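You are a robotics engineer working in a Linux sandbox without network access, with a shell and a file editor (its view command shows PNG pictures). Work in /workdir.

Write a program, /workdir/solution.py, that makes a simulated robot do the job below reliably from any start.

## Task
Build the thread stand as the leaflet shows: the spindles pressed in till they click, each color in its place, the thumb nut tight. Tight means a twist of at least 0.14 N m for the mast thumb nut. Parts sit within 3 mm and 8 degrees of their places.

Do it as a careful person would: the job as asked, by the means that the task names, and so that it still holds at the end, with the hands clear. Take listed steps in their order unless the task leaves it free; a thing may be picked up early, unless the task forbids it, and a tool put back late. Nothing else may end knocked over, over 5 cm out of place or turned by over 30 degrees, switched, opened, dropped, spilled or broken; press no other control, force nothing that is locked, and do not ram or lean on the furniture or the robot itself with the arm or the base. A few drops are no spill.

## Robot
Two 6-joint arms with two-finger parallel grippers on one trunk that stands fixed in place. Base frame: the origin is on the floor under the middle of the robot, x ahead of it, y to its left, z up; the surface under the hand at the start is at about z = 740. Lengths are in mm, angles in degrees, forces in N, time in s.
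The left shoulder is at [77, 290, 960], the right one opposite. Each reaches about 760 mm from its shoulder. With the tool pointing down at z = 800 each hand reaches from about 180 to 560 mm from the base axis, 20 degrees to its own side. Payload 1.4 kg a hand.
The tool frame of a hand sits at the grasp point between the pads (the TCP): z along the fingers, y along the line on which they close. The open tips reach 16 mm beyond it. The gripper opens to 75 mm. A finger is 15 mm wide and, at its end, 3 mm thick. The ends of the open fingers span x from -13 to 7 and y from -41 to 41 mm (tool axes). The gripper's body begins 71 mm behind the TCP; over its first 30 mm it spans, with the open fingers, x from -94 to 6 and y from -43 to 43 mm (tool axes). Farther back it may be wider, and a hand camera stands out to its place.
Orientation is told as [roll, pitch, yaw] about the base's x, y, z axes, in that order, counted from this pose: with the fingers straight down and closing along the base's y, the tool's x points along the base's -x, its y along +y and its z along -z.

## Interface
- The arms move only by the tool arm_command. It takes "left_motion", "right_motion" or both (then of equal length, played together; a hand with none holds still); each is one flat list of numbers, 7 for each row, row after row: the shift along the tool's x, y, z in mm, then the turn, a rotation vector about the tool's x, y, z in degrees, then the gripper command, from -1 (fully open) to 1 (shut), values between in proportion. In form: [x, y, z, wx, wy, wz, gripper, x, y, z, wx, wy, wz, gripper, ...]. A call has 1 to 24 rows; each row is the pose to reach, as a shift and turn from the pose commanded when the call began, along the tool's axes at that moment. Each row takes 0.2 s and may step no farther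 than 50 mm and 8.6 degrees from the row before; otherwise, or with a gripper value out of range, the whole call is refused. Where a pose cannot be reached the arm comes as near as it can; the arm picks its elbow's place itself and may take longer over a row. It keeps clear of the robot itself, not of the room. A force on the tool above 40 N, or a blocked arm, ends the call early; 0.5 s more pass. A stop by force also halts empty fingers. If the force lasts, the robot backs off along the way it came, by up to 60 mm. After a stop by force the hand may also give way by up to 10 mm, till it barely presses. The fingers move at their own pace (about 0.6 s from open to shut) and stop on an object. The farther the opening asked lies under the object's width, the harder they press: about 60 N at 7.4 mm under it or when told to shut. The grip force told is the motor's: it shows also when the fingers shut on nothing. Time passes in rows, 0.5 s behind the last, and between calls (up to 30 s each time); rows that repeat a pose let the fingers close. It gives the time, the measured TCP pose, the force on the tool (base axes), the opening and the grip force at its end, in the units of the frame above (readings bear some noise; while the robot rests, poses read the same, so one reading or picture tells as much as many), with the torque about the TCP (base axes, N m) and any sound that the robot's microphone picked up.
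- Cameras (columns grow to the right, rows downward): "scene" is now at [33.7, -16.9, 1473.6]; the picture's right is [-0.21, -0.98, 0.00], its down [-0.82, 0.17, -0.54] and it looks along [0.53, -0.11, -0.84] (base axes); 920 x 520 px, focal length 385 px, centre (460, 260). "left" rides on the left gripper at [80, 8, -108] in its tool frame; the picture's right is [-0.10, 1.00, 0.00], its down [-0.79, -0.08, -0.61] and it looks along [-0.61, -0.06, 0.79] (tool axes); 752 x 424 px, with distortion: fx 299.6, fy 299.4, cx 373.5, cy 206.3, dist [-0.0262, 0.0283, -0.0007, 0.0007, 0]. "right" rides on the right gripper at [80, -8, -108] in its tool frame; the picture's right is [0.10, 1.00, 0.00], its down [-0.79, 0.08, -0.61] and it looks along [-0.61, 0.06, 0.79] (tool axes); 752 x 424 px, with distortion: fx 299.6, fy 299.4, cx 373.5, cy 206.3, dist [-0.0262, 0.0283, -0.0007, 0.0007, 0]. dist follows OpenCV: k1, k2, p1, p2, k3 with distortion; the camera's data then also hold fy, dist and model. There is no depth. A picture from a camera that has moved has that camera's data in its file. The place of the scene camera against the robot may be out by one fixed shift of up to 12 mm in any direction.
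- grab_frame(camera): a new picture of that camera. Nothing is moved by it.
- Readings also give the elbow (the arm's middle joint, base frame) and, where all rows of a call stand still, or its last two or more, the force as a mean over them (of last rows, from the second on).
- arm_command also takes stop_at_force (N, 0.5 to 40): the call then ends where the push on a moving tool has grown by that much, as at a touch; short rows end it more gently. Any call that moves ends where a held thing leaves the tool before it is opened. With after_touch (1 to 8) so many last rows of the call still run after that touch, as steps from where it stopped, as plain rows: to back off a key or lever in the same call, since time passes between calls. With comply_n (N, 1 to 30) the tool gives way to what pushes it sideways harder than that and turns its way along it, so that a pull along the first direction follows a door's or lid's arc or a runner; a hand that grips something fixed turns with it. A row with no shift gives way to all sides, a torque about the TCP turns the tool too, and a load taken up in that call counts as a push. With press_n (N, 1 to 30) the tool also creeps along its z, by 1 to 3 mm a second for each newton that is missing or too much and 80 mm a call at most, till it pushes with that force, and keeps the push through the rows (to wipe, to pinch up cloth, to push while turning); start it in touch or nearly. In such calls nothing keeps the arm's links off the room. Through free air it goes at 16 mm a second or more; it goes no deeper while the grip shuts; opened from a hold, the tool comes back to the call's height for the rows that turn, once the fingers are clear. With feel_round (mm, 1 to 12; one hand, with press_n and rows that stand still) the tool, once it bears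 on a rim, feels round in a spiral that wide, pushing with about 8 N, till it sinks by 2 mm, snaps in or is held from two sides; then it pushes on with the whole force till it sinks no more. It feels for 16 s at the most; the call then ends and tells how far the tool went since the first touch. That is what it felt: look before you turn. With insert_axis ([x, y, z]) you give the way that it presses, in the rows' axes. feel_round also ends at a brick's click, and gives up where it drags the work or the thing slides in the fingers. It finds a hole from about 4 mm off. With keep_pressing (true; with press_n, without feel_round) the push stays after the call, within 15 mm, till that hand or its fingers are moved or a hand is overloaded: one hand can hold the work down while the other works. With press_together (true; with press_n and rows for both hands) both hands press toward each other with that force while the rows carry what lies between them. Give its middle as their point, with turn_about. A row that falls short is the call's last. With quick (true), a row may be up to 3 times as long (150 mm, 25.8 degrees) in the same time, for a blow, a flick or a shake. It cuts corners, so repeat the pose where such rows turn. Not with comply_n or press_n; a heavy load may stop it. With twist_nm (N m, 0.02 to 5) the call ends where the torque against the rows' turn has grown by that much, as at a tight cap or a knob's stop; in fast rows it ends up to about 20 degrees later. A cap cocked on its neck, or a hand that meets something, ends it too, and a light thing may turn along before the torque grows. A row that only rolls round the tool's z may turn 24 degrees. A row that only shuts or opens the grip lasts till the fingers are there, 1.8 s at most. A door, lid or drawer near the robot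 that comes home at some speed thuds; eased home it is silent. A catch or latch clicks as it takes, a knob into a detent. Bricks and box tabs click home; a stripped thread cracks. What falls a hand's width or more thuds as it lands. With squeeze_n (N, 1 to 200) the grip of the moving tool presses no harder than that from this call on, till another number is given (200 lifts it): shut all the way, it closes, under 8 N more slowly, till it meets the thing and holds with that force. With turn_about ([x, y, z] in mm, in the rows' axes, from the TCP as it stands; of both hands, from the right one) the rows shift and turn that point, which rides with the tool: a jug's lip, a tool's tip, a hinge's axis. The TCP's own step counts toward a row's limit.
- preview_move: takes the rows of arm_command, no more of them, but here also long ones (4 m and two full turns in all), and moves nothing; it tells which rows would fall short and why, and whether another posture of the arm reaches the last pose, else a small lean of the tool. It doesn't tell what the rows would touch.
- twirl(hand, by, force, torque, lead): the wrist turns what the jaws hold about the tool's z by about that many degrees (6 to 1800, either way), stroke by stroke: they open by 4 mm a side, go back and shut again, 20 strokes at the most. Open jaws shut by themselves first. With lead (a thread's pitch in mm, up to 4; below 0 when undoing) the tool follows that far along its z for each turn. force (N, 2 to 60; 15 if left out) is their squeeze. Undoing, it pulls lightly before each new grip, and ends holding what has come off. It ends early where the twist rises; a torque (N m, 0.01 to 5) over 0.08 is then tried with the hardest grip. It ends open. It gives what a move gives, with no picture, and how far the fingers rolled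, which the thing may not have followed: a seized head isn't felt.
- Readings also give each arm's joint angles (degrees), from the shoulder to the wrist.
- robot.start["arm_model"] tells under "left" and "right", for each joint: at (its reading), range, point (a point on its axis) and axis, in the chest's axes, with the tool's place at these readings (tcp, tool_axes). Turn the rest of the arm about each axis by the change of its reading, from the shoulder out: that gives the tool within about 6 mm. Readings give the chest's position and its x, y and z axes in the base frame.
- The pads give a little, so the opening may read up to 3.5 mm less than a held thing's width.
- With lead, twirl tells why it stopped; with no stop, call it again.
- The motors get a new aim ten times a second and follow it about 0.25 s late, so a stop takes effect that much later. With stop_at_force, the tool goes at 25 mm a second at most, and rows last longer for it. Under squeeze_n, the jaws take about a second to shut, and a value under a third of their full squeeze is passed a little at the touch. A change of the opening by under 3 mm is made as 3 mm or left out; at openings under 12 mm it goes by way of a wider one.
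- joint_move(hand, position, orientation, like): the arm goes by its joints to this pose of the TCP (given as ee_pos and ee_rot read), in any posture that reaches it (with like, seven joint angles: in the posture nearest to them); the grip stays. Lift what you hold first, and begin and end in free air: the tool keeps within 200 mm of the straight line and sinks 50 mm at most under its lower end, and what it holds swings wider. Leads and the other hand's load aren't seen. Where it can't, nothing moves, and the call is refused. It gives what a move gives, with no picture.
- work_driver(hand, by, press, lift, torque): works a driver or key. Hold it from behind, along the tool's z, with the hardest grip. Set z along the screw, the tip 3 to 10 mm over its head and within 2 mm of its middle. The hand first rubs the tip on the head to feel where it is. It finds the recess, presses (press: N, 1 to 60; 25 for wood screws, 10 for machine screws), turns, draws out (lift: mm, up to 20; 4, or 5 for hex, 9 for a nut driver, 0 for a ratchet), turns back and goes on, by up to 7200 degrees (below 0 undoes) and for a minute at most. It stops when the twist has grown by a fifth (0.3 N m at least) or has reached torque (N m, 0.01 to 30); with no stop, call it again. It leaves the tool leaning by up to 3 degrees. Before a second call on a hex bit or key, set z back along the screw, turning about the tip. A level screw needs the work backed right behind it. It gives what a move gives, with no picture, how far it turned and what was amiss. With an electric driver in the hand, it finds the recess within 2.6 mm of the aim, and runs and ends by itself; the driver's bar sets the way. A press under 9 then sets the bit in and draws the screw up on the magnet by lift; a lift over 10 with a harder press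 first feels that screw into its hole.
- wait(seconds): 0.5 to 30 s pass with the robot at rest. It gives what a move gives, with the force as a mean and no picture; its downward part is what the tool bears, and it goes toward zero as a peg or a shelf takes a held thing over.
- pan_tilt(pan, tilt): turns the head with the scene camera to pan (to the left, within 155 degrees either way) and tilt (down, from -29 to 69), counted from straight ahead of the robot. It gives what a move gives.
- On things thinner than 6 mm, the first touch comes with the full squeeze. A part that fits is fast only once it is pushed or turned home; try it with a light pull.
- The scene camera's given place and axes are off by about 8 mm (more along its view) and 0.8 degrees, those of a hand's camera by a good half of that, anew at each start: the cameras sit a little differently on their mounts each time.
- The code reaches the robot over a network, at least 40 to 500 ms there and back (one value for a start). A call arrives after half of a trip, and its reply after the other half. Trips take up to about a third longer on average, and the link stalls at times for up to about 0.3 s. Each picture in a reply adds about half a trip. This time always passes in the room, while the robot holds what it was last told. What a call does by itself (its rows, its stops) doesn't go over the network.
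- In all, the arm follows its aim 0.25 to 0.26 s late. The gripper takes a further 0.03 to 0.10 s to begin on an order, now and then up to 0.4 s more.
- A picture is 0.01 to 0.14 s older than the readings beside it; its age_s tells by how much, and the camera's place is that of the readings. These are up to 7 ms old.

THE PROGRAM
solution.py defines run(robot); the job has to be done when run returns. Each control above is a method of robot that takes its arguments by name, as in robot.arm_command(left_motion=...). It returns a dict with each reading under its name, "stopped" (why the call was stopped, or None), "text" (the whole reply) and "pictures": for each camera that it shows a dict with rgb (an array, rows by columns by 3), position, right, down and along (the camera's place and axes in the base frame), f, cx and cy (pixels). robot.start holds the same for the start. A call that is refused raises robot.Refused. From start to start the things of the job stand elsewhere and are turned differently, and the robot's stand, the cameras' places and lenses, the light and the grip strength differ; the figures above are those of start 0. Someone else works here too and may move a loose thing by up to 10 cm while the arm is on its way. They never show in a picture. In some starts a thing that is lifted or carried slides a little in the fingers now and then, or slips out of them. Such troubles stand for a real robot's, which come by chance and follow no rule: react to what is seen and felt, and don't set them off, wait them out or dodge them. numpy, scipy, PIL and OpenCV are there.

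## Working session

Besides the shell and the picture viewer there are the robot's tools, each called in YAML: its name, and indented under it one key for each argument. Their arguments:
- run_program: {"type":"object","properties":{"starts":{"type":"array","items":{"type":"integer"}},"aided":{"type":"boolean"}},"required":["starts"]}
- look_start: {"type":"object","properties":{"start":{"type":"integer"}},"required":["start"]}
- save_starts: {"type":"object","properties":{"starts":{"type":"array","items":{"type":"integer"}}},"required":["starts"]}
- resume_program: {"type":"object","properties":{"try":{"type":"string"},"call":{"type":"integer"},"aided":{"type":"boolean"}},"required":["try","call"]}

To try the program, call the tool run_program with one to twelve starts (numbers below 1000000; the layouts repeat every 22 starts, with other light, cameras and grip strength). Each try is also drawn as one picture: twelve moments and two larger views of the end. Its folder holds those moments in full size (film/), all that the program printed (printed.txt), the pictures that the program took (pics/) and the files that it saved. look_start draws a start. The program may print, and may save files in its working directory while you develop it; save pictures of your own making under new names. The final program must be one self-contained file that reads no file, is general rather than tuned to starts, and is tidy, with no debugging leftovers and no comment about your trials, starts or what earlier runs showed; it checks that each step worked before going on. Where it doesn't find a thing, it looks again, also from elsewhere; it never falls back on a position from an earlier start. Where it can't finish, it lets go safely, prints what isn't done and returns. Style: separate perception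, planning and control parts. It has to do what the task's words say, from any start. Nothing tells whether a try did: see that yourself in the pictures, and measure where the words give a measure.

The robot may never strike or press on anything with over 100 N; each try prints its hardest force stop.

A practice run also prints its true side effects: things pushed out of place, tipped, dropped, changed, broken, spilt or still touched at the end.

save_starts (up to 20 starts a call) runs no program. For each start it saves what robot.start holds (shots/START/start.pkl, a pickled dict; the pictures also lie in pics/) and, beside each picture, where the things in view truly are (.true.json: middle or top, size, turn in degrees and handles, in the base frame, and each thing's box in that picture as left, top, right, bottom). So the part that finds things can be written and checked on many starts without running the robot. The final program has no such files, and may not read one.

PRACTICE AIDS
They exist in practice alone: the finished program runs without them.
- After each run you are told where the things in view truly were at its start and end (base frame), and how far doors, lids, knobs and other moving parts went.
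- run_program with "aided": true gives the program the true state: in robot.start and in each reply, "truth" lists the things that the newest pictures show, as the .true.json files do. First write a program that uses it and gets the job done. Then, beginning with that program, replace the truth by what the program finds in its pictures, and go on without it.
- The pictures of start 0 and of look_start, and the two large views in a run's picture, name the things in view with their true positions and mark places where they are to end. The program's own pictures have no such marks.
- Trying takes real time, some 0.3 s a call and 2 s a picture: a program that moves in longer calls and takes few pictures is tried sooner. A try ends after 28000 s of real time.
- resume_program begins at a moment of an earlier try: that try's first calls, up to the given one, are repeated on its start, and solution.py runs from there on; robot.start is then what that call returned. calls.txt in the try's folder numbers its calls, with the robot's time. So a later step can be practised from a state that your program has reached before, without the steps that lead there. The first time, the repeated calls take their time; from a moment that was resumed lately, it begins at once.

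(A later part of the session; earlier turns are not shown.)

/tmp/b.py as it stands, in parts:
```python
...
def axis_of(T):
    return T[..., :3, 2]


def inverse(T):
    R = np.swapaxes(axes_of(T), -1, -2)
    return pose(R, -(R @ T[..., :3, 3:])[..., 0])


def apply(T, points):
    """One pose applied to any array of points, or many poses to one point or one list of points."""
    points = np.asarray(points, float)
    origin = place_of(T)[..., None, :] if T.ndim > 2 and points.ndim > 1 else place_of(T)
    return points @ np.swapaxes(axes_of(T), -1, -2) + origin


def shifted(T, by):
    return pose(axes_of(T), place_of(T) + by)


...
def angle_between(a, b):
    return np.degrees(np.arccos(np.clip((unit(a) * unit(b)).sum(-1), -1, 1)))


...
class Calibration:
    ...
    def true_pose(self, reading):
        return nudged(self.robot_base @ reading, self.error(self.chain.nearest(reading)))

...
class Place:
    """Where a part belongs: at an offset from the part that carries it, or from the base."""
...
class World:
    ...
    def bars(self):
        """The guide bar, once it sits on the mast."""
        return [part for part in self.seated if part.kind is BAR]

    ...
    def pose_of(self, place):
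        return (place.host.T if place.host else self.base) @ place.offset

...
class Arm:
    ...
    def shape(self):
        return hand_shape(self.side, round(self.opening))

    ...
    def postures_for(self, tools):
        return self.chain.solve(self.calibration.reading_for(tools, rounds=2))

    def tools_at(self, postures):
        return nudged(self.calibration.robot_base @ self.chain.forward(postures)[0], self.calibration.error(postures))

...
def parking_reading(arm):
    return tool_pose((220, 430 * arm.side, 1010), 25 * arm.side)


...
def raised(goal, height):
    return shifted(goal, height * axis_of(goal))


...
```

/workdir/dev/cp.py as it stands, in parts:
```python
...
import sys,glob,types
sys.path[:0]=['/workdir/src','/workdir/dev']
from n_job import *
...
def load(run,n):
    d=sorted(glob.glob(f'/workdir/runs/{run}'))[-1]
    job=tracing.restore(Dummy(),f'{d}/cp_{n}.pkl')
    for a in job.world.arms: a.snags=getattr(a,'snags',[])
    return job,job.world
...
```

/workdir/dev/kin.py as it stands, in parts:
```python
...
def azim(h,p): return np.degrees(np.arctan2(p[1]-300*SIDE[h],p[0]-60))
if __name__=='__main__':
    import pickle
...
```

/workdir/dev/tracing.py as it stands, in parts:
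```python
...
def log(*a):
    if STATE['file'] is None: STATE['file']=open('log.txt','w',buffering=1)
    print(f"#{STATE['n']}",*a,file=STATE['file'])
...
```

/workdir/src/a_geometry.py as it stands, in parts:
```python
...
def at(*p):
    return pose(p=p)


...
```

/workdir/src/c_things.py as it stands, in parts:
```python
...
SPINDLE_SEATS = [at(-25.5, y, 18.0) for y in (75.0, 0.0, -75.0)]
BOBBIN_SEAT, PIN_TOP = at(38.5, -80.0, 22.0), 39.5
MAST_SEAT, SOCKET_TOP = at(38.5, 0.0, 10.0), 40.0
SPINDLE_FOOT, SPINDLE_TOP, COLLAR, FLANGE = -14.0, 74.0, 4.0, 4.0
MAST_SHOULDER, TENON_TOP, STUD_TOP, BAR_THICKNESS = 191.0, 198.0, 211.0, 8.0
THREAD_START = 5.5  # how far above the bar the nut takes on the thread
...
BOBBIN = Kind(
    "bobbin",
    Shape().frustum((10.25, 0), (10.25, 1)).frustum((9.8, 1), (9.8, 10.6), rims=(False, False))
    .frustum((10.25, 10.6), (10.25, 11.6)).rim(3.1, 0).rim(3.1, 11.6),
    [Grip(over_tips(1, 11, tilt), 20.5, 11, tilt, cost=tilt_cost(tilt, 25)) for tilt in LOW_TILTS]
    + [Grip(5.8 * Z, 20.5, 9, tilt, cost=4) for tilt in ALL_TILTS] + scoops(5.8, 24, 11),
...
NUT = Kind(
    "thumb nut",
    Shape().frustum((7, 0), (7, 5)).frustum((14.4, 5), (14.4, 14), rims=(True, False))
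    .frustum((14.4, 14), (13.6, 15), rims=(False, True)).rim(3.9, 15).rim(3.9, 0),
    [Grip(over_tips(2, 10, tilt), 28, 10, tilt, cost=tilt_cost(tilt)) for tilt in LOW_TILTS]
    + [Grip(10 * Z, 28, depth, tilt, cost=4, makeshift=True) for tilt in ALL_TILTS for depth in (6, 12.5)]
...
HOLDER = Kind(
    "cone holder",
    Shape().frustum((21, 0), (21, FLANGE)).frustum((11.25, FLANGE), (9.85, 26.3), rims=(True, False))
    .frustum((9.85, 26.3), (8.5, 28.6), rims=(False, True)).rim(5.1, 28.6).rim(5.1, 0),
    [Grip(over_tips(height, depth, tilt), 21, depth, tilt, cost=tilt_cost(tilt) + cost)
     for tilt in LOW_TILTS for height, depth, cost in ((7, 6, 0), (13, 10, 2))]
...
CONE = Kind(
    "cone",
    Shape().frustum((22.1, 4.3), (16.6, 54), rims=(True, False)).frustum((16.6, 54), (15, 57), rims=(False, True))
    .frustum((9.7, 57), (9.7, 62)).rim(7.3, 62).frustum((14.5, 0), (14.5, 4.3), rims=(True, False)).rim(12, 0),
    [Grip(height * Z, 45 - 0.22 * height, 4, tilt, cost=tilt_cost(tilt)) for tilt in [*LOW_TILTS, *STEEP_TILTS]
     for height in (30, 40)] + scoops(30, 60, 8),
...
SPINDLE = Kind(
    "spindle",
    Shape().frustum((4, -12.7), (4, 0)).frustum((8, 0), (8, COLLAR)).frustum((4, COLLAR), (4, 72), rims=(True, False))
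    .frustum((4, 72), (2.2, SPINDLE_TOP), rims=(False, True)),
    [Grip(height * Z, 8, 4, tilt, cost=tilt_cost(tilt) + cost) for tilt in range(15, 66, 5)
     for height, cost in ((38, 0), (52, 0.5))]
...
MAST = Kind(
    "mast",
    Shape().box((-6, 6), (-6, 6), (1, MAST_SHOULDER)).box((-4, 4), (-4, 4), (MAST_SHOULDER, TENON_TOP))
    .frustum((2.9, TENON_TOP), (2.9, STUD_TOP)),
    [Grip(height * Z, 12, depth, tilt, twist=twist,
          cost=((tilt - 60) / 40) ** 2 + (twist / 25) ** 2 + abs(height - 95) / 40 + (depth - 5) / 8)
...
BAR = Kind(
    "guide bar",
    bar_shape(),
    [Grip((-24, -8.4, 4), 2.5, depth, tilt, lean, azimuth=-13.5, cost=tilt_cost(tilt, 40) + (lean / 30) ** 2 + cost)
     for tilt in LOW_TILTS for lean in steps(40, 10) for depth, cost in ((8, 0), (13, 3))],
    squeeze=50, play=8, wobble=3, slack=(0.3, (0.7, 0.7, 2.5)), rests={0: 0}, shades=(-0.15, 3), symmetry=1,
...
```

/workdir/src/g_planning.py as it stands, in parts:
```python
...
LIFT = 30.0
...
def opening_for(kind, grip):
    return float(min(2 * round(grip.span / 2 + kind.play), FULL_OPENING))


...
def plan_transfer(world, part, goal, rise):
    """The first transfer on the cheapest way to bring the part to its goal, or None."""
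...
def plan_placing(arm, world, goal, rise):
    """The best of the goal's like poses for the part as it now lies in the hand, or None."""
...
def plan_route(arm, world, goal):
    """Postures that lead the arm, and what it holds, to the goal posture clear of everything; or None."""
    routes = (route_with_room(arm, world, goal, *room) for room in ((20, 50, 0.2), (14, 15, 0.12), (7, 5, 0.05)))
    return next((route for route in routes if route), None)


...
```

```bash
cd /workdir && sed -n '8,88p;96,256p' src/c_things.py
```

```text
FULL_OPENING = 75.0
FINGERTIP = np.array([7.0, 0, 15.2])  # the edge of the shut fingers that is lowest when they point down and outward
FOREARM_RADIUS = 55.0
FOREARM = Shape().rod((0, 0, -40), (0, 0, 290), FOREARM_RADIUS)


def camera_mount(side):
    along, right = unit([-0.6093, -0.06 * side, 0.7906]), unit([-0.0977 * side, 0.9952, 0])
    down = unit(np.cross(along, right))
    return pose(np.c_[np.cross(down, along), down, along], (81.2, 7.3 * side, -107.9))


def finger_outline(opening):
    """The edges of the fingers that the hand's camera sees clearly, in the tool's frame."""
    corners = np.array([(8.4, 22.3, -48), (7.3, 7.8, -10.7), (7.6, 2.85, 15.8), (7.6, 0, 15.8), (-6, 0, 14.8),
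                        (-43.6, 1.8, -30)]) + opening / 2 * Y
    return Shape().outline(corners, closed=False).outline(corners * (1, -1, 1), closed=False)


@lru_cache(None)
def gripper_shape(opening):
    """The fingers and the gripper's body, in the tool's frame."""
    sections = [((-6, 7.5), 3, 15.7), ((-27.5, 7.5), 8, -10.5), ((-64, 8.5), 25, -54)]
    shape = Shape()
    for side in (-1, 1):
        for pair in zip(sections, sections[1:]):
            shape.hull([(x, side * (opening / 2 + y), z) for xs, thick, z in pair for x in xs for y in (0, thick)])
    shape.block((-94, 9), (-opening / 2 - 26, opening / 2 + 26), (-75, -54))
    return shape.block((-94, 9), (-46, 46), (-100, -66))


@lru_cache(None)
def hand_shape(side, opening):
    """All that moves with the tool and may hit things, with some room to spare round the camera and the wrist."""
    shape, mount = Shape(), camera_mount(side)
    for corners in gripper_shape(opening).corners:
        shape.hull(corners)
    shape.block((-12, 12), (-12, 12), (-26, -1), mount).rod((-20, 0, -135), apply(mount, -14 * Z), 8)
    return shape.rod((-44, 0, -100), (-44, 0, -140), 40).rod((-44, 0, -135), (-44, 0, -200), 88)


# The world's frame lies on the parts board, under the middle of the base as it is laid out;
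# x points away from the robot. The base's own frame starts out the same.
TABLE = -11.0
BOARD_X, BOARD_Y = (-76.3, 183.0), (-359.7, 359.7)
RACK_SEATS = [at(-31.5, y, 16.0) for y in (168.0, 210.0, 252.0)]
MAST_ON_BEARERS = pose(turn_about(X, 90), (133.5, 290.5, 14.0))
BAR_ON_BEARERS = at(153.0, -200.0, 8.0)

SPINDLE_SEATS = [at(-25.5, y, 18.0) for y in (75.0, 0.0, -75.0)]
BOBBIN_SEAT, PIN_TOP = at(38.5, -80.0, 22.0), 39.5
MAST_SEAT, SOCKET_TOP = at(38.5, 0.0, 10.0), 40.0
SPINDLE_FOOT, SPINDLE_TOP, COLLAR, FLANGE = -14.0, 74.0, 4.0, 4.0
MAST_SHOULDER, TENON_TOP, STUD_TOP, BAR_THICKNESS = 191.0, 198.0, 211.0, 8.0
THREAD_START = 5.5  # how far above the bar the nut takes on the thread


def base_shape():
    shape = Shape().box((-56.5, 18.2), (-109.8, 109.8), (2.7, 18)).box((18.2, 56), (-109.8, 109.8), (2.7, 9.7))
    for seat in SPINDLE_SEATS:
        shape.rim(4.25, 18, seat[:2, 3])
    shape.box((25.6, 51.4), (-12.9, 12.9), (9.7, SOCKET_TOP)).rectangle((32.1, 44.9), (-6.4, 6.4), SOCKET_TOP)
    pin = BOBBIN_SEAT[:2, 3]
    return shape.frustum((7.8, 9.7), (7.8, 22), pin).frustum((2.65, 22), (2.65, PIN_TOP), pin)


def bar_shape():
    shape = Shape().box((-9, 9), (-88, 88), (0, BAR_THICKNESS)).rectangle((-4.35, 4.35), (-4.35, 4.35), BAR_THICKNESS)
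    for root, eye in ((75, 75), (-12, 0), (-75, -75)):
        shape.rod((-9, root, 4), (-59, eye, 4), 1.3).rod((-64, eye, 2.8), (-64, eye, 5.2), 6.2)
        shape.rim(6, 4.5, (-64, eye)).rim(4, 4.5, (-64, eye))
    return shape


BASE = base_shape()
BOARD = Shape().box(BOARD_X, BOARD_Y, (TABLE, -0.2), foot=False).box((-43.4, -19.4), (150.2, 270.1), (0, 15.8))
BOARD_PLAN = Shape().block(BOARD_X, BOARD_Y, (-999, 999))
RACK = Shape().block((-43.4, -19.4), (150.2, 270.1), (0, 15.8))
BEARERS = Shape()
for bearer_xs, bearer_y in (((118, 149), 245), ((118, 149), 135), ((125, 168), -155), ((125, 168), -245)):
    BEARERS.block(bearer_xs, (bearer_y - 3.5, bearer_y + 3.5), (0, 8))
def support_level(point):
    on_board = BOARD_X[0] < point[0] < BOARD_X[1] and BOARD_Y[0] < point[1] < BOARD_Y[1]
    return 0.0 if on_board else TABLE


class Grip:
    """A way to hold a part: the point on it that lies depth beyond the TCP, and the tool's angles in the part's frame.

    Fingers that close with a cant or a twist turn the part till it lies flat on the pads; span is the room that it
    takes up between them at first. A makeshift grip only serves to move the part to a handier place.
    """

    def __init__(self, point, width, depth, tilt, lean=0.0, azimuth=0.0, cant=0.0, twist=0.0, span=None, cost=0.0,
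                 makeshift=False):
        R = turn_about(Z, azimuth) @ turn_about(X, lean) @ turn_about(-Y, tilt) @ DOWN
        self.holding = pose(R, point) @ at(0, 0, -depth)
        self.closing = moved(self.holding, np.array([0, 0, 0, cant, 0, twist]), point)
        self.width, self.span, self.cant, self.twist = width, span or width, cant, twist
        self.cost, self.makeshift = cost, makeshift

    def fits(self, opening):
        """Whether fingers that stop at this opening hold the part as meant."""
        return opening > 2.5 if self.width is None else max(self.width - 4.5, self.width / 4) < opening < self.width + 3


def scoops(height, span, depth):
    """Grips that take a round part anyhow, from whatever side a hand can reach."""
    return [Grip(height * Z, None, depth, tilt, lean, span=span, cost=20, makeshift=True)
            for tilt in range(-165, 181, 15) for lean in steps(80, 20)]


def over_tips(height, depth, tilt):
    """The point on a part's axis at which a grip keeps the fingertips at this height."""
    return Z * (height + (15.7 - depth) * abs(np.cos(np.radians(tilt))) + 7.5 * abs(np.sin(np.radians(tilt))))


def depth_for(overlap, tilt):
    """The depth of a grip at which the fingertips reach so far past a part's axis."""
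    length, width = (15.7, 7.5) if tilt < 90 else (15.2, 6.0)
    return length - (overlap - width * abs(np.cos(np.radians(tilt)))) / np.sin(np.radians(tilt))


def tilt_cost(tilt, best=35):
    return ((tilt - best) / 25) ** 2 if 0 <= tilt <= 70 else 4.0


class Kind:
    """A sort of part.

    play is the room that the open fingers leave it on each side; wobble, the degrees by which it may lie askew on the
    pads; slack, the mm and degrees by which it may be off when seated. entries are the heights above its seat at which
    it meets an opening, and touch is the force that feels it into them. rests maps the tilts at which it may be set
    down to the tilts at which it then lies. shades bounds the logarithm of its brightness over that of the table.
    symmetry counts the turns about its axis that leave it the same.
    """

    def __init__(self, name, shape, grips, squeeze, play, wobble, slack, entries, rests, touch=2.5, shades=(-3, 3),
                 symmetry=36):
        self.name, self.shape, self.grips, self.squeeze, self.play = name, shape, grips, squeeze, play
        self.wobble, self.slack, self.rests, self.shades = wobble, slack, rests, shades
        self.entries, self.entry, self.touch = entries, entries[0], touch
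        self.sound = np.array([not grip.makeshift for grip in grips])
        self.round = symmetry > 4
        self.stands = self.round and 0 in rests
        self.turns = pose(turn_about(Z, np.arange(symmetry) * 360 / symmetry))

    def like(self, goal, T):
        """Of the poses in which such a part looks as it does at goal, the one nearest to T."""
        if self.round:
            return pose(swing(axis_of(T), axis_of(goal)) @ axes_of(T), place_of(goal))
        goals = goal @ self.turns
        return goals[norm(difference(goals, T)[:, 3:]).argmin()]

    def lying(self, point, R):
        """The pose of such a part, turned by R, on a level support at point."""
        lowest = (self.shape.samples @ R.T)[:, 2].min()
        return pose(R, np.array(point, float) - (R @ self.shape.middle) * (1, 1, 0) - lowest * Z)

    def resting(self, point, tilt, azimuth):
        return self.lying(point, turn_about(Z, azimuth) @ turn_about(Y, tilt))

    def usual_rests(self):
        """The poses in which such a part mostly lies, round the origin."""
        tilt = min(self.rests)
        return [self.resting(np.zeros(3), tilt, azimuth)
                for azimuth in range(0, 1 if self.round and not tilt else 360, 6)]


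# The logarithms of red over green and of green over blue.
TINTS = {"red": (1.0, 0.05), "yellow": (0.18, 1.0), "blue": (-0.35, -0.5), "purple": (0.35, -0.6), None: (0.0, 0.02)}
COLOURS = ("red", "yellow", "blue")
LOW_TILTS, ALL_TILTS = range(0, 66, 5), range(-170, 181, 10)
STEEP_TILTS = [tilt for tilt in ALL_TILTS if tilt not in LOW_TILTS]

BOBBIN = Kind(
    "bobbin",
    Shape().frustum((10.25, 0), (10.25, 1)).frustum((9.8, 1), (9.8, 10.6), rims=(False, False))
    .frustum((10.25, 10.6), (10.25, 11.6)).rim(3.1, 0).rim(3.1, 11.6),
    [Grip(over_tips(1, 11, tilt), 20.5, 11, tilt, cost=tilt_cost(tilt, 25)) for tilt in LOW_TILTS]
    + [Grip(5.8 * Z, 20.5, 9, tilt, cost=4) for tilt in ALL_TILTS] + scoops(5.8, 24, 11),
    squeeze=20, play=7, wobble=2, slack=(0.3, 0.5), entries=[PIN_TOP - BOBBIN_SEAT[2, 3]], rests={0: 0, 25: 0, 90: 90})
NUT = Kind(
    "thumb nut",
    Shape().frustum((7, 0), (7, 5)).frustum((14.4, 5), (14.4, 14), rims=(True, False))
    .frustum((14.4, 14), (13.6, 15), rims=(False, True)).rim(3.9, 15).rim(3.9, 0),
    [Grip(over_tips(2, 10, tilt), 28, 10, tilt, cost=tilt_cost(tilt)) for tilt in LOW_TILTS]
    + [Grip(10 * Z, 28, depth, tilt, cost=4, makeshift=True) for tilt in ALL_TILTS for depth in (6, 12.5)]
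    + scoops(10, 32, 11),
    squeeze=25, play=7, wobble=2, slack=((0.3, 0.3, 3), 1), rests={0: 0, 20: 0, 90: 90}, shades=(-4, -0.65),
    entries=[STUD_TOP - MAST_SHOULDER - BAR_THICKNESS - THREAD_START], touch=1.5)
HOLDER = Kind(
    "cone holder",
    Shape().frustum((21, 0), (21, FLANGE)).frustum((11.25, FLANGE), (9.85, 26.3), rims=(True, False))
    .frustum((9.85, 26.3), (8.5, 28.6), rims=(False, True)).rim(5.1, 28.6).rim(5.1, 0),
    [Grip(over_tips(height, depth, tilt), 21, depth, tilt, cost=tilt_cost(tilt) + cost)
     for tilt in LOW_TILTS for height, depth, cost in ((7, 6, 0), (13, 10, 2))]
    + [Grip(19 * Z, 21, 8, tilt, cost=3, makeshift=True) for tilt in ALL_TILTS]
    + [Grip(height * Z, 21, depth, tilt, cant=cant, span=21 + abs(cant) / 4, cost=(cant / 25) ** 2 + depth / 2,
            makeshift=True)
       for tilt in range(20, 90, 3) for cant in (-40, -30, -18, 0, 18, 30, 40)
       for height, depth in ((21, 9), (25, 11), (26, 13))]
    + scoops(14, 44, 11),
    squeeze=20, play=6, wobble=1.5, slack=(0.4, 0.5), entries=[SPINDLE_TOP - COLLAR], rests={0: 0, 28: 0, 115: 115},
    touch=2.0, shades=(-0.15, 3))
CONE = Kind(
    "cone",
    Shape().frustum((22.1, 4.3), (16.6, 54), rims=(True, False)).frustum((16.6, 54), (15, 57), rims=(False, True))
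    .frustum((9.7, 57), (9.7, 62)).rim(7.3, 62).frustum((14.5, 0), (14.5, 4.3), rims=(True, False)).rim(12, 0),
    [Grip(height * Z, 45 - 0.22 * height, 4, tilt, cost=tilt_cost(tilt)) for tilt in [*LOW_TILTS, *STEEP_TILTS]
     for height in (30, 40)] + scoops(30, 60, 8),
    squeeze=25, play=8, wobble=2.5, slack=(1, 2), entries=[SPINDLE_TOP - COLLAR - FLANGE], rests={0: 0, 96.3: 96.3})
SPINDLE = Kind(
    "spindle",
    Shape().frustum((4, -12.7), (4, 0)).frustum((8, 0), (8, COLLAR)).frustum((4, COLLAR), (4, 72), rims=(True, False))
    .frustum((4, 72), (2.2, SPINDLE_TOP), rims=(False, True)),
    [Grip(height * Z, 8, 4, tilt, cost=tilt_cost(tilt) + cost) for tilt in range(15, 66, 5)
     for height, cost in ((38, 0), (52, 0.5))]
    + [Grip(height * Z, 8, depth, tilt, cost=tilt_cost(tilt) + depth / 2) for tilt in range(55, 71, 3)
       for height in (26, 38) for depth in (11, 13)]
    + [Grip(height * Z, 8, depth_for(overlap, tilt), tilt, cant=cant, span=8 + abs(cant) / 3, makeshift=True,
            cost=4 + (cant / 20) ** 2 + abs(height - 30) / 15 + ((tilt - 90) / 40) ** 2)
       for tilt in range(40, 141, 10) for height, overlap in ((16, 5.6), (30, 5), (55, 3.7)) for cant in steps(60, 20)],
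    squeeze=60, play=8, wobble=0.7, slack=(0, 0), entries=[-SPINDLE_FOOT], rests={93: 93})
MAST = Kind(
    "mast",
    Shape().box((-6, 6), (-6, 6), (1, MAST_SHOULDER)).box((-4, 4), (-4, 4), (MAST_SHOULDER, TENON_TOP))
    .frustum((2.9, TENON_TOP), (2.9, STUD_TOP)),
    [Grip(height * Z, 12, depth, tilt, twist=twist,
          cost=((tilt - 60) / 40) ** 2 + (twist / 25) ** 2 + abs(height - 95) / 40 + (depth - 5) / 8)
     for tilt in range(50, 131, 10) for height in (75, 95, 112, 130) for depth in (5, 10, 12)
     for twist in (-36, -30, -24, -12, 0, 12, 24, 30, 36)],
    squeeze=60, play=9, wobble=0.5, slack=(0.2, (0.6, 0.6, 1.5)), entries=[SOCKET_TOP - MAST_SEAT[2, 3]],
    rests={90: 90}, symmetry=4)
BAR = Kind(
    "guide bar",
    bar_shape(),
    [Grip((-24, -8.4, 4), 2.5, depth, tilt, lean, azimuth=-13.5, cost=tilt_cost(tilt, 40) + (lean / 30) ** 2 + cost)
     for tilt in LOW_TILTS for lean in steps(40, 10) for depth, cost in ((8, 0), (13, 3))],
    squeeze=50, play=8, wobble=3, slack=(0.3, (0.7, 0.7, 2.5)), rests={0: 0}, shades=(-0.15, 3), symmetry=1,
    entries=[STUD_TOP - MAST_SHOULDER, TENON_TOP - MAST_SHOULDER], touch=1.5)
```

```bash
cd /workdir && for s in 103 108; do ls runs/044_start$s/pics | grep png | sort -n | awk -F_ '$1>135 && $1<215' | tr '\n' ' '; echo; done; cat src/b_kinematics.py | sed -n '5,61p'
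```

```text
148_right.png 149_left.png 154_scene.png 158_left.png 160_left.png 169_left.png 177_scene.png 178_scene.png 179_scene.png 182_right.png 185_right.png 190_right.png 193_right.png 197_right.png 199_right.png 201_right.png 203_right.png 207_right.png 211_right.png 
137_left.png 139_left.png 149_left.png 154_left.png 156_right.png 164_left.png 165_right.png 175_left.png 176_right.png 181_scene.png 185_left.png 187_left.png 194_left.png 201_scene.png 202_scene.png 205_left.png 208_scene.png 211_left.png 213_left.png 


class Chain:
    """The joints of one arm in the robot's base frame. side is 1 for the left arm, -1 for the right."""

    LIMITS = np.array([(-148, 173), (-88, 118), (2, 175), (-88, 88), (2, 178), (-118, 118)], float)
    HOME = np.array([0, 0, 90, 90, 90, 0], float)
    UPPER_ARM, FOREARM, WRIST = 264.0, np.hypot(245, 60), 74.0
    STRAIGHT = np.degrees(np.arctan2(60, 245))
    WRIST_IN_TOOL = np.array([-44, 0, -166.3])

    def __init__(self, side):
        self.side = side
        self.points = np.array([(60, 0, 920), (80, 0, 960), (80, 0, 1224), (325, 0, 1284),
                                (325, 0, 1210), (325, 0, 1210)]) + 300 * side * Y
        self.axes = np.array([-side * Z, Y, Y, Y, side * X, side * Z])
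        self.tool = pose(DOWN, (281, 300 * side, 1043.7))

    def forward(self, q):
        """The tool's pose, and a point on each joint's axis with that axis."""
        T = pose(p=np.zeros((*q.shape[:-1], 3)))
        points, axes = [], []
        for j, (point, axis) in enumerate(zip(self.points, self.axes)):
            points.append(apply(T, point))
            axes.append(axes_of(T) @ axis)
            R = turn_about(axis, q[..., j] - self.HOME[j])
            T = T @ pose(R, point - R @ point)
        return T @ self.tool, np.stack(points, -2), np.stack(axes, -2)

    def solve(self, T):
        """The joint angles for these tool poses; out of reach, the elbow's angle falls below its range."""
        wrist = apply(T, self.WRIST_IN_TOOL) - self.points[1] + 20 * X
        azimuth = bearing(wrist)
        M = turn_about(Z, -azimuth) @ axes_of(T) @ DOWN
        lean = np.degrees(np.arcsin(np.clip(-M[..., 1, 2], -1, 1)))
        pitch = np.arctan2(M[..., 0, 2], M[..., 2, 2])
        roll = np.degrees(np.arctan2(M[..., 1, 0], M[..., 1, 1]))
        out = norm(wrist[..., :2]) - 20 + self.WRIST * np.sin(pitch)
        up = wrist[..., 2] + self.WRIST * np.cos(pitch)
        a, b, span = self.UPPER_ARM, self.FOREARM, np.hypot(out, up)
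        bend = np.arccos(np.clip((span ** 2 - a * a - b * b) / (2 * a * b), -1, 1))
        shoulder = 90 - np.degrees(np.arctan2(up, out) + np.arctan2(b * np.sin(bend), a + b * np.cos(bend)))
        elbow = np.degrees(bend) + self.STRAIGHT
        hand = wrapped(np.degrees(pitch) + 180 - shoulder - elbow)
        elbow = np.where(span > a + b, a + b - span, elbow)
        return np.stack([-self.side * azimuth, shoulder, elbow, hand, 90 + self.side * lean, self.side * roll], -1)

    def nearest(self, T):
        """The postures within the joints' limits that come nearest to these tool poses."""
        q = self.solve(T).clip(*self.LIMITS.T)
        q[..., 2] = np.maximum(q[..., 2], self.STRAIGHT + 0.5)
        return q

    def slack(self, q):
        """How many degrees the postures keep from the joints' limits and from a straight elbow."""
        room = np.minimum(q - self.LIMITS[:, 0], self.LIMITS[:, 1] - q).min(-1)
        return np.minimum(room, (q[..., 2] - self.STRAIGHT) / 3)
```

```bash
cd /workdir && ls runs/044_start102/pics | grep scene.png | sort -n | awk -F_ '$1>180 && $1<240' | tr '\n' ' '; ls runs/044_start109/pics | grep scene.png | sort -n | awk -F_ '$1>1040 && $1<1120' | tr '\n' ' '; python3 - <<'EOF'
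import cv2,numpy as np
def crop(f): return cv2.resize(cv2.imread(f)[170:350,250:650],None,fx=1.88,fy=1.88,interpolation=cv2.INTER_CUBIC)
r='runs/044_start'
top=np.hstack([crop(r+'103/pics/177_scene.png'),crop(r+'108/pics/201_scene.png')])
bot=np.hstack([cv2.imread(r+'103/pics/182_right.png'),cv2.imread(r+'108/pics/205_left.png')])
cv2.imwrite('v/m.png',np.vstack([top,bot]))
EOF
```

```text
187_scene.png 205_scene.png 206_scene.png 207_scene.png 1054_scene.png 1055_scene.png 1056_scene.png 1108_scene.png 1109_scene.png 1110_scene.png 
```

View /workdir/v/m.png

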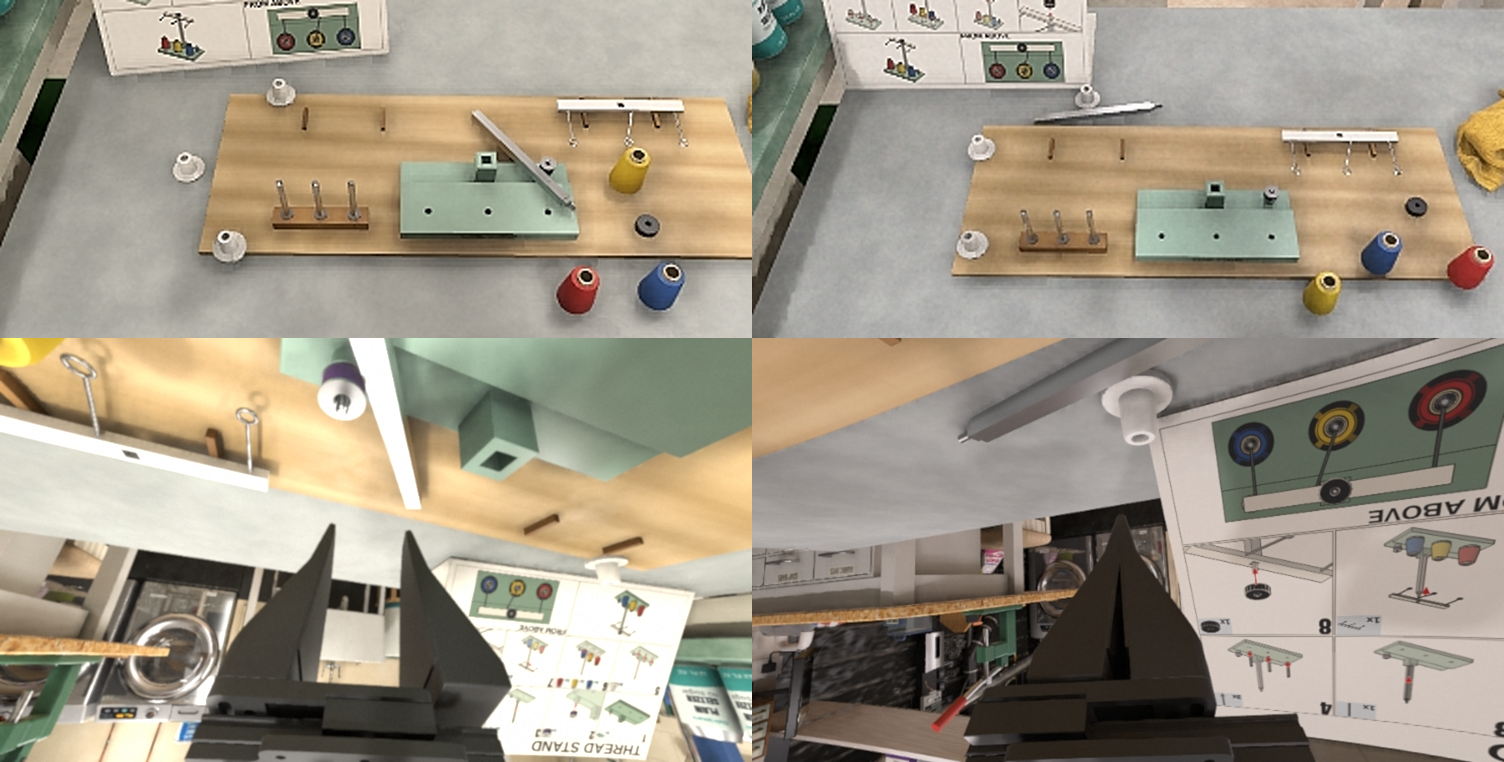

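```bash
cd /workdir && export OMP_NUM_THREADS=1 OPENBLAS_NUM_THREADS=1 && cat > dev/routes.py <<'EOF'
import sys,re,glob
sys.path[:0]=['/workdir/dev','/workdir/src']
from cp import *
import g_planning
def step_cp(run,name):
    n=[int(l[1:].split()[0]) for l in open(glob.glob(f'/workdir/runs/{run}/log.txt')[0]) if f'STEP {name}' in l]
    return load(run,n[-1])
def setup(run,kind):
    job,world=step_cp(run,{MAST:'bobbin',NUT:'guide bar',HOLDER:'spindle',BAR:'blue cone',CONE:'cone holder',SPINDLE:'mast',BOBBIN:'ready'}[kind])
    part=next(p for p in world.parts if p.kind is kind);host=lambda k:next(p for p in world.seated if p.kind is k)
    place=Place(MAST_SEAT) if kind is MAST else Place(BOBBIN_SEAT) if kind is BOBBIN else Place(SPINDLE_SEATS[2]) if kind is SPINDLE else Place(at(0,0,BAR_THICKNESS+THREAD_START),world.bars[0]) if kind is NUT else Place(at(0,0,COLLAR),host(SPINDLE)) if kind is HOLDER else Place(at(0,0,FLANGE),host(HOLDER)) if kind is CONE else Place(at(0,0,MAST_SHOULDER),host(MAST))
    for a in world.arms: put(a,a.calibration.true_pose(parking_reading(a)))
    return world,part,world.pose_of(place),kind.entry+HOVER+10
def put(a,T):
    a.posture=a.postures_for(T);a.tool=T
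    if a.held: a.held.T=T@a.in_hand
def lifted(world,part,goal,rise):
    tr=plan_transfer(world,part,goal,rise);arm=tr.arm
    arm.held=part;arm.in_hand=inverse(tr.grip.holding);arm.opening=tr.grip.width or 20;arm.release_opening=opening_for(part.kind,tr.grip)
    put(arm,shifted(part.T@tr.tool_on_part,LIFT*Z))
    return arm,tr
def show(arm,route):
    part=arm.held
    for a,b in zip(route,route[1:]):
        Ts=arm.tools_at(np.linspace(a,b,4))@arm.in_hand
        print('   ',' '.join('%s/%.0f'%(apply(T,part.shape.middle).round().astype(int).tolist(),angle_between(axis_of(T),Z)) for T in Ts))
if __name__=='__main__':
  for kind in [eval(k) for k in sys.argv[1:]]:
    for run in ('041_start80','041_start81','041_start83','041_start86','041_start87','041_start94'):
        world,part,goal,rise=setup(run,kind);arm,tr=lifted(world,part,goal,rise)
        if not tr.final: continue
        g=plan_placing(arm,world,goal,rise);print(run,part.name,arm.name)
        show(arm,plan_route(arm,world,arm.postures_for(raised(g,rise)@inverse(arm.in_hand))))
EOF
python3 dev/routes.py MAST NUT
```

```text
041_start80 mast left
    [133, 185, 44]/90 [157, 151, 121]/78 [170, 122, 209]/67 [169, 100, 305]/59
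    [169, 100, 305]/59 [157, 40, 253]/35 [111, 3, 208]/15 [39, 0, 163]/0
041_start81 mast left
    [133, 185, 44]/90 [157, 150, 118]/77 [169, 120, 204]/67 [168, 97, 299]/58
    [168, 97, 299]/58 [156, 38, 248]/35 [110, 3, 205]/15 [38, 0, 163]/0
041_start83 mast left
    [133, 185, 44]/90 [173, 162, 120]/70 [195, 139, 214]/42 [188, 122, 327]/24
    [188, 122, 327]/24 [149, 70, 269]/15 [98, 28, 214]/7 [39, 0, 163]/0
041_start86 mast left
    [134, 185, 44]/90 [211, 104, 154]/70 [245, 44, 317]/59 [215, 19, 504]/64
    [215, 19, 504]/64 [198, -17, 374]/48 [136, -23, 253]/26 [39, 0, 163]/0
041_start87 mast left
    [133, 185, 44]/90 [153, 156, 129]/87 [159, 131, 219]/82 [149, 113, 311]/75
    [149, 113, 311]/75 [131, 59, 254]/52 [91, 18, 203]/27 [34, -3, 163]/0
041_start94 mast left
    [133, 185, 44]/90 [158, 151, 117]/78 [172, 122, 201]/67 [172, 99, 294]/58
    [172, 99, 294]/58 [161, 39, 246]/34 [114, 3, 205]/14 [38, 0, 163]/0
041_start80 thumb nut right
    [-157, -279, 27]/0 [-141, -274, 92]/0 [-152, -263, 168]/0 [-192, -249, 242]/0
    [-192, -249, 242]/0 [-103, -191, 268]/2 [-22, -106, 270]/2 [35, 2, 245]/1
041_start81 thumb nut right
    [-40, -199, 38]/0 [2, -188, 106]/7 [28, -175, 184]/14 [35, -160, 269]/21
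    [35, -160, 269]/21 [45, -107, 263]/14 [45, -54, 255]/7 [37, 0, 246]/0
041_start83 thumb nut left
    [-103, -114, 27]/0 [-104, -115, 98]/0 [-116, -105, 171]/0 [-139, -84, 242]/0
    [-139, -84, 242]/0 [-77, -68, 248]/0 [-17, -39, 249]/0 [37, 1, 245]/0
041_start86 thumb nut right
    [124, -45, 38]/0 [124, -44, 54]/0 [124, -44, 71]/0 [124, -45, 88]/0
    [124, -45, 88]/0 [130, -40, 159]/9 [126, -38, 232]/18 [112, -39, 305]/27
    [112, -39, 305]/27 [89, -26, 284]/18 [63, -12, 264]/10 [35, 2, 246]/0
041_start87 thumb nut right
    [-121, 89, 27]/0 [-121, 90, 43]/0 [-121, 90, 60]/0 [-121, 89, 77]/0
    [-121, 89, 77]/0 [-95, 112, 152]/8 [-80, 124, 234]/16 [-77, 123, 320]/23
    [-77, 123, 320]/23 [-31, 89, 294]/16 [6, 47, 269]/8 [33, -2, 246]/0
041_start94 thumb nut right
    [-101, -8, 27]/0 [-97, 58, 105]/8 [-117, 115, 193]/16 [-159, 155, 287]/24
    [-159, 155, 287]/24 [-81, 121, 277]/16 [-14, 68, 263]/8 [39, -1, 245]/0
```

```bash
cd /workdir && for f in runs/0*/log.txt; do grep -A14 "INJECT drop" $f | grep "INJECT drop\|SURE" | sed 's/  */ /g; s/ sup .* SURE//; s/err\[[^]]*\]//' | awk -v f=$(basename $(dirname $f)) '/INJECT/{printf "\n%s %s",f,$0;next}{printf " -> %s",$0}'; done | cut -c1-200; python3 - <<'EOF'
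import cv2,numpy as np,glob,os
r='runs/044_start109/pics/'
fs=sorted((int(os.path.basename(f).split('_')[0]),f) for f in glob.glob(r+'*.png'))
print([os.path.basename(f) for n,f in fs if 1025<n<1060])
EOF
```

```text
037_start1 #73 INJECT drop spindle [ -7. 118. 136.]
037_start1 #254 INJECT drop spindle [ 10. 35. 113.] -> #262 recognise cone holder [52] [ 19. 243. 14.]  tilt 0.1/0
037_start15 #69 INJECT drop spindle [ 11. 100. 109.]
037_start15 #755 INJECT drop spindle [-31. 208. 127.] -> #764 recognise spindle [225] [ 74. 377. -4.]  tilt 93.1/93
037_start15 #954 INJECT drop spindle [-10. 138. 138.]
037_start15 #1079 INJECT drop bobbin [-150. 141. 79.] -> #1095 recognise bobbin [288, 289, 290] [-153. 139. -5.]  tilt 0.1/0
037_start2 #64 INJECT drop spindle [ 80. 103. 284.] -> #73 recognise spindle [18] [-11. 81. 25.]  tilt 93.0/93
037_start2 #266 INJECT drop spindle [ 40. 199. 135.]
037_start2 #508 INJECT drop spindle [ 23. -53. 130.]
037_start2 #877 INJECT drop bobbin [-123. -77. 54.]
037_start7 #83 INJECT drop spindle [116. 254. 242.] -> #98 recognise spindle [24, 25, 26] [62. 76. 12.]  tilt 101.7/102
039_start1 #132 INJECT drop spindle [-13. 101. 115.]
039_start1 #438 INJECT drop spindle [-21. 18. 101.]
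039_start1 #483 INJECT drop spindle [-44. -53. 127.]
039_start15 #115 INJECT drop spindle [-10. 85. 92.] -> #134 recognise spindle [32] [-6. 33. 24.]  tilt 93.1/93
039_start15 #262 INJECT drop spindle [ 12. 145. 256.] -> #276 recognise spindle [61, 62] [ 98. 269. 7.]  tilt 93.0/93
039_start15 #397 INJECT drop spindle [-32. 1. 178.] -> #407 recognise spindle [88, 89] [-111. -23. 0.]  tilt 83.0/84
039_start2 #122 INJECT drop spindle [-13. 85. 136.]
039_start2 #282 INJECT drop spindle [ 11. 168. 204.] -> #290 recognise spindle [62] [ 44. 279. 7.]  tilt 93.0/93
039_start2 #428 INJECT drop spindle [-32. -66. 106.]
040_start10 #82 INJECT drop mast [ 63. 11. 171.]
040_start12 #65 INJECT drop bobbin [ 89. -60. 89.] -> #75 recognise bobbin [18] [ 86. -72. 6.]  tilt 0.1/0
040_start12 #375 INJECT drop cone holder [ 17. 118. 132.] -> #383 recognise cone holder [84] [132. 204. 14.]  tilt 115.0/115
040_start12 #452 INJECT drop cone holder [-29. 251. 166.] -> #460 recognise cone holder [101] [ 9. 267. 14.]  tilt 0.1/0
040_start13 #68 INJECT drop mast [ 64. -10. 185.] -> #79 recognise guide bar [18, 19] [ 124. -218. 8.]  tilt 10.7/10
040_start13 #159 INJECT drop guide bar [ 78. -103. 275.] -> #172 recognise guide bar [39, 40] [ 86. -103. 14.]  tilt 8.0/8
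040_start13 #234 INJECT drop thumb nut [-101. 25. 228.]
040_start17 #65 INJECT drop bobbin [ 67. -76. 82.] -> #84 recognise bobbin [20] [119. -75. 10.]  tilt 90.0/90
040_start3 #79 INJECT drop mast [ 95. -2. 190.]
040_start8 #64 INJECT drop mast [204. 108. 293.] -> #76 recognise mast [17, 18] [ 88. 187. 5.]  tilt 90.0/90
040_start8 #351 INJECT drop guide bar [ 88. -95. 230.] -> #364 recognise guide bar [85, 86] [ 92. -93. 13.]  tilt 6.8/6
040_start8 #466 INJECT drop thumb nut [ 174. -125. 348.]
['1027_right.png', '1031_right.png', '1033_left.png', '1037_right.png', '1041_right.png', '1043_left.png', '1046_right.png', '1049_right.png', '1051_right.png', '1054_scene.png', '1055_scene.png', '1056_scene.png', '1058_right.png']
```

```bash
cd /workdir && ls && wc -l src/* && ls dev && ls runs 2>/dev/null | tail -20
```

```text
dev
pics
runs
shots
solution.py
src
start0
tab.py
v
      0 src/__pycache__
    141 src/a_geometry.py
     61 src/b_kinematics.py
    132 src/c_shapes.py
    259 src/c_things.py
    282 src/d_fitting.py
    115 src/e_calibration.py
    111 src/f_world.py
    396 src/g_planning.py
    232 src/h_control.py
    263 src/i_survey.py
    322 src/j_sight.py
    184 src/k_handling.py
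    181 src/l_finding.py
    284 src/m_fitting_in.py
    205 src/n_job.py
   3168 totalwc: src/__pycache__: Is a directory
```

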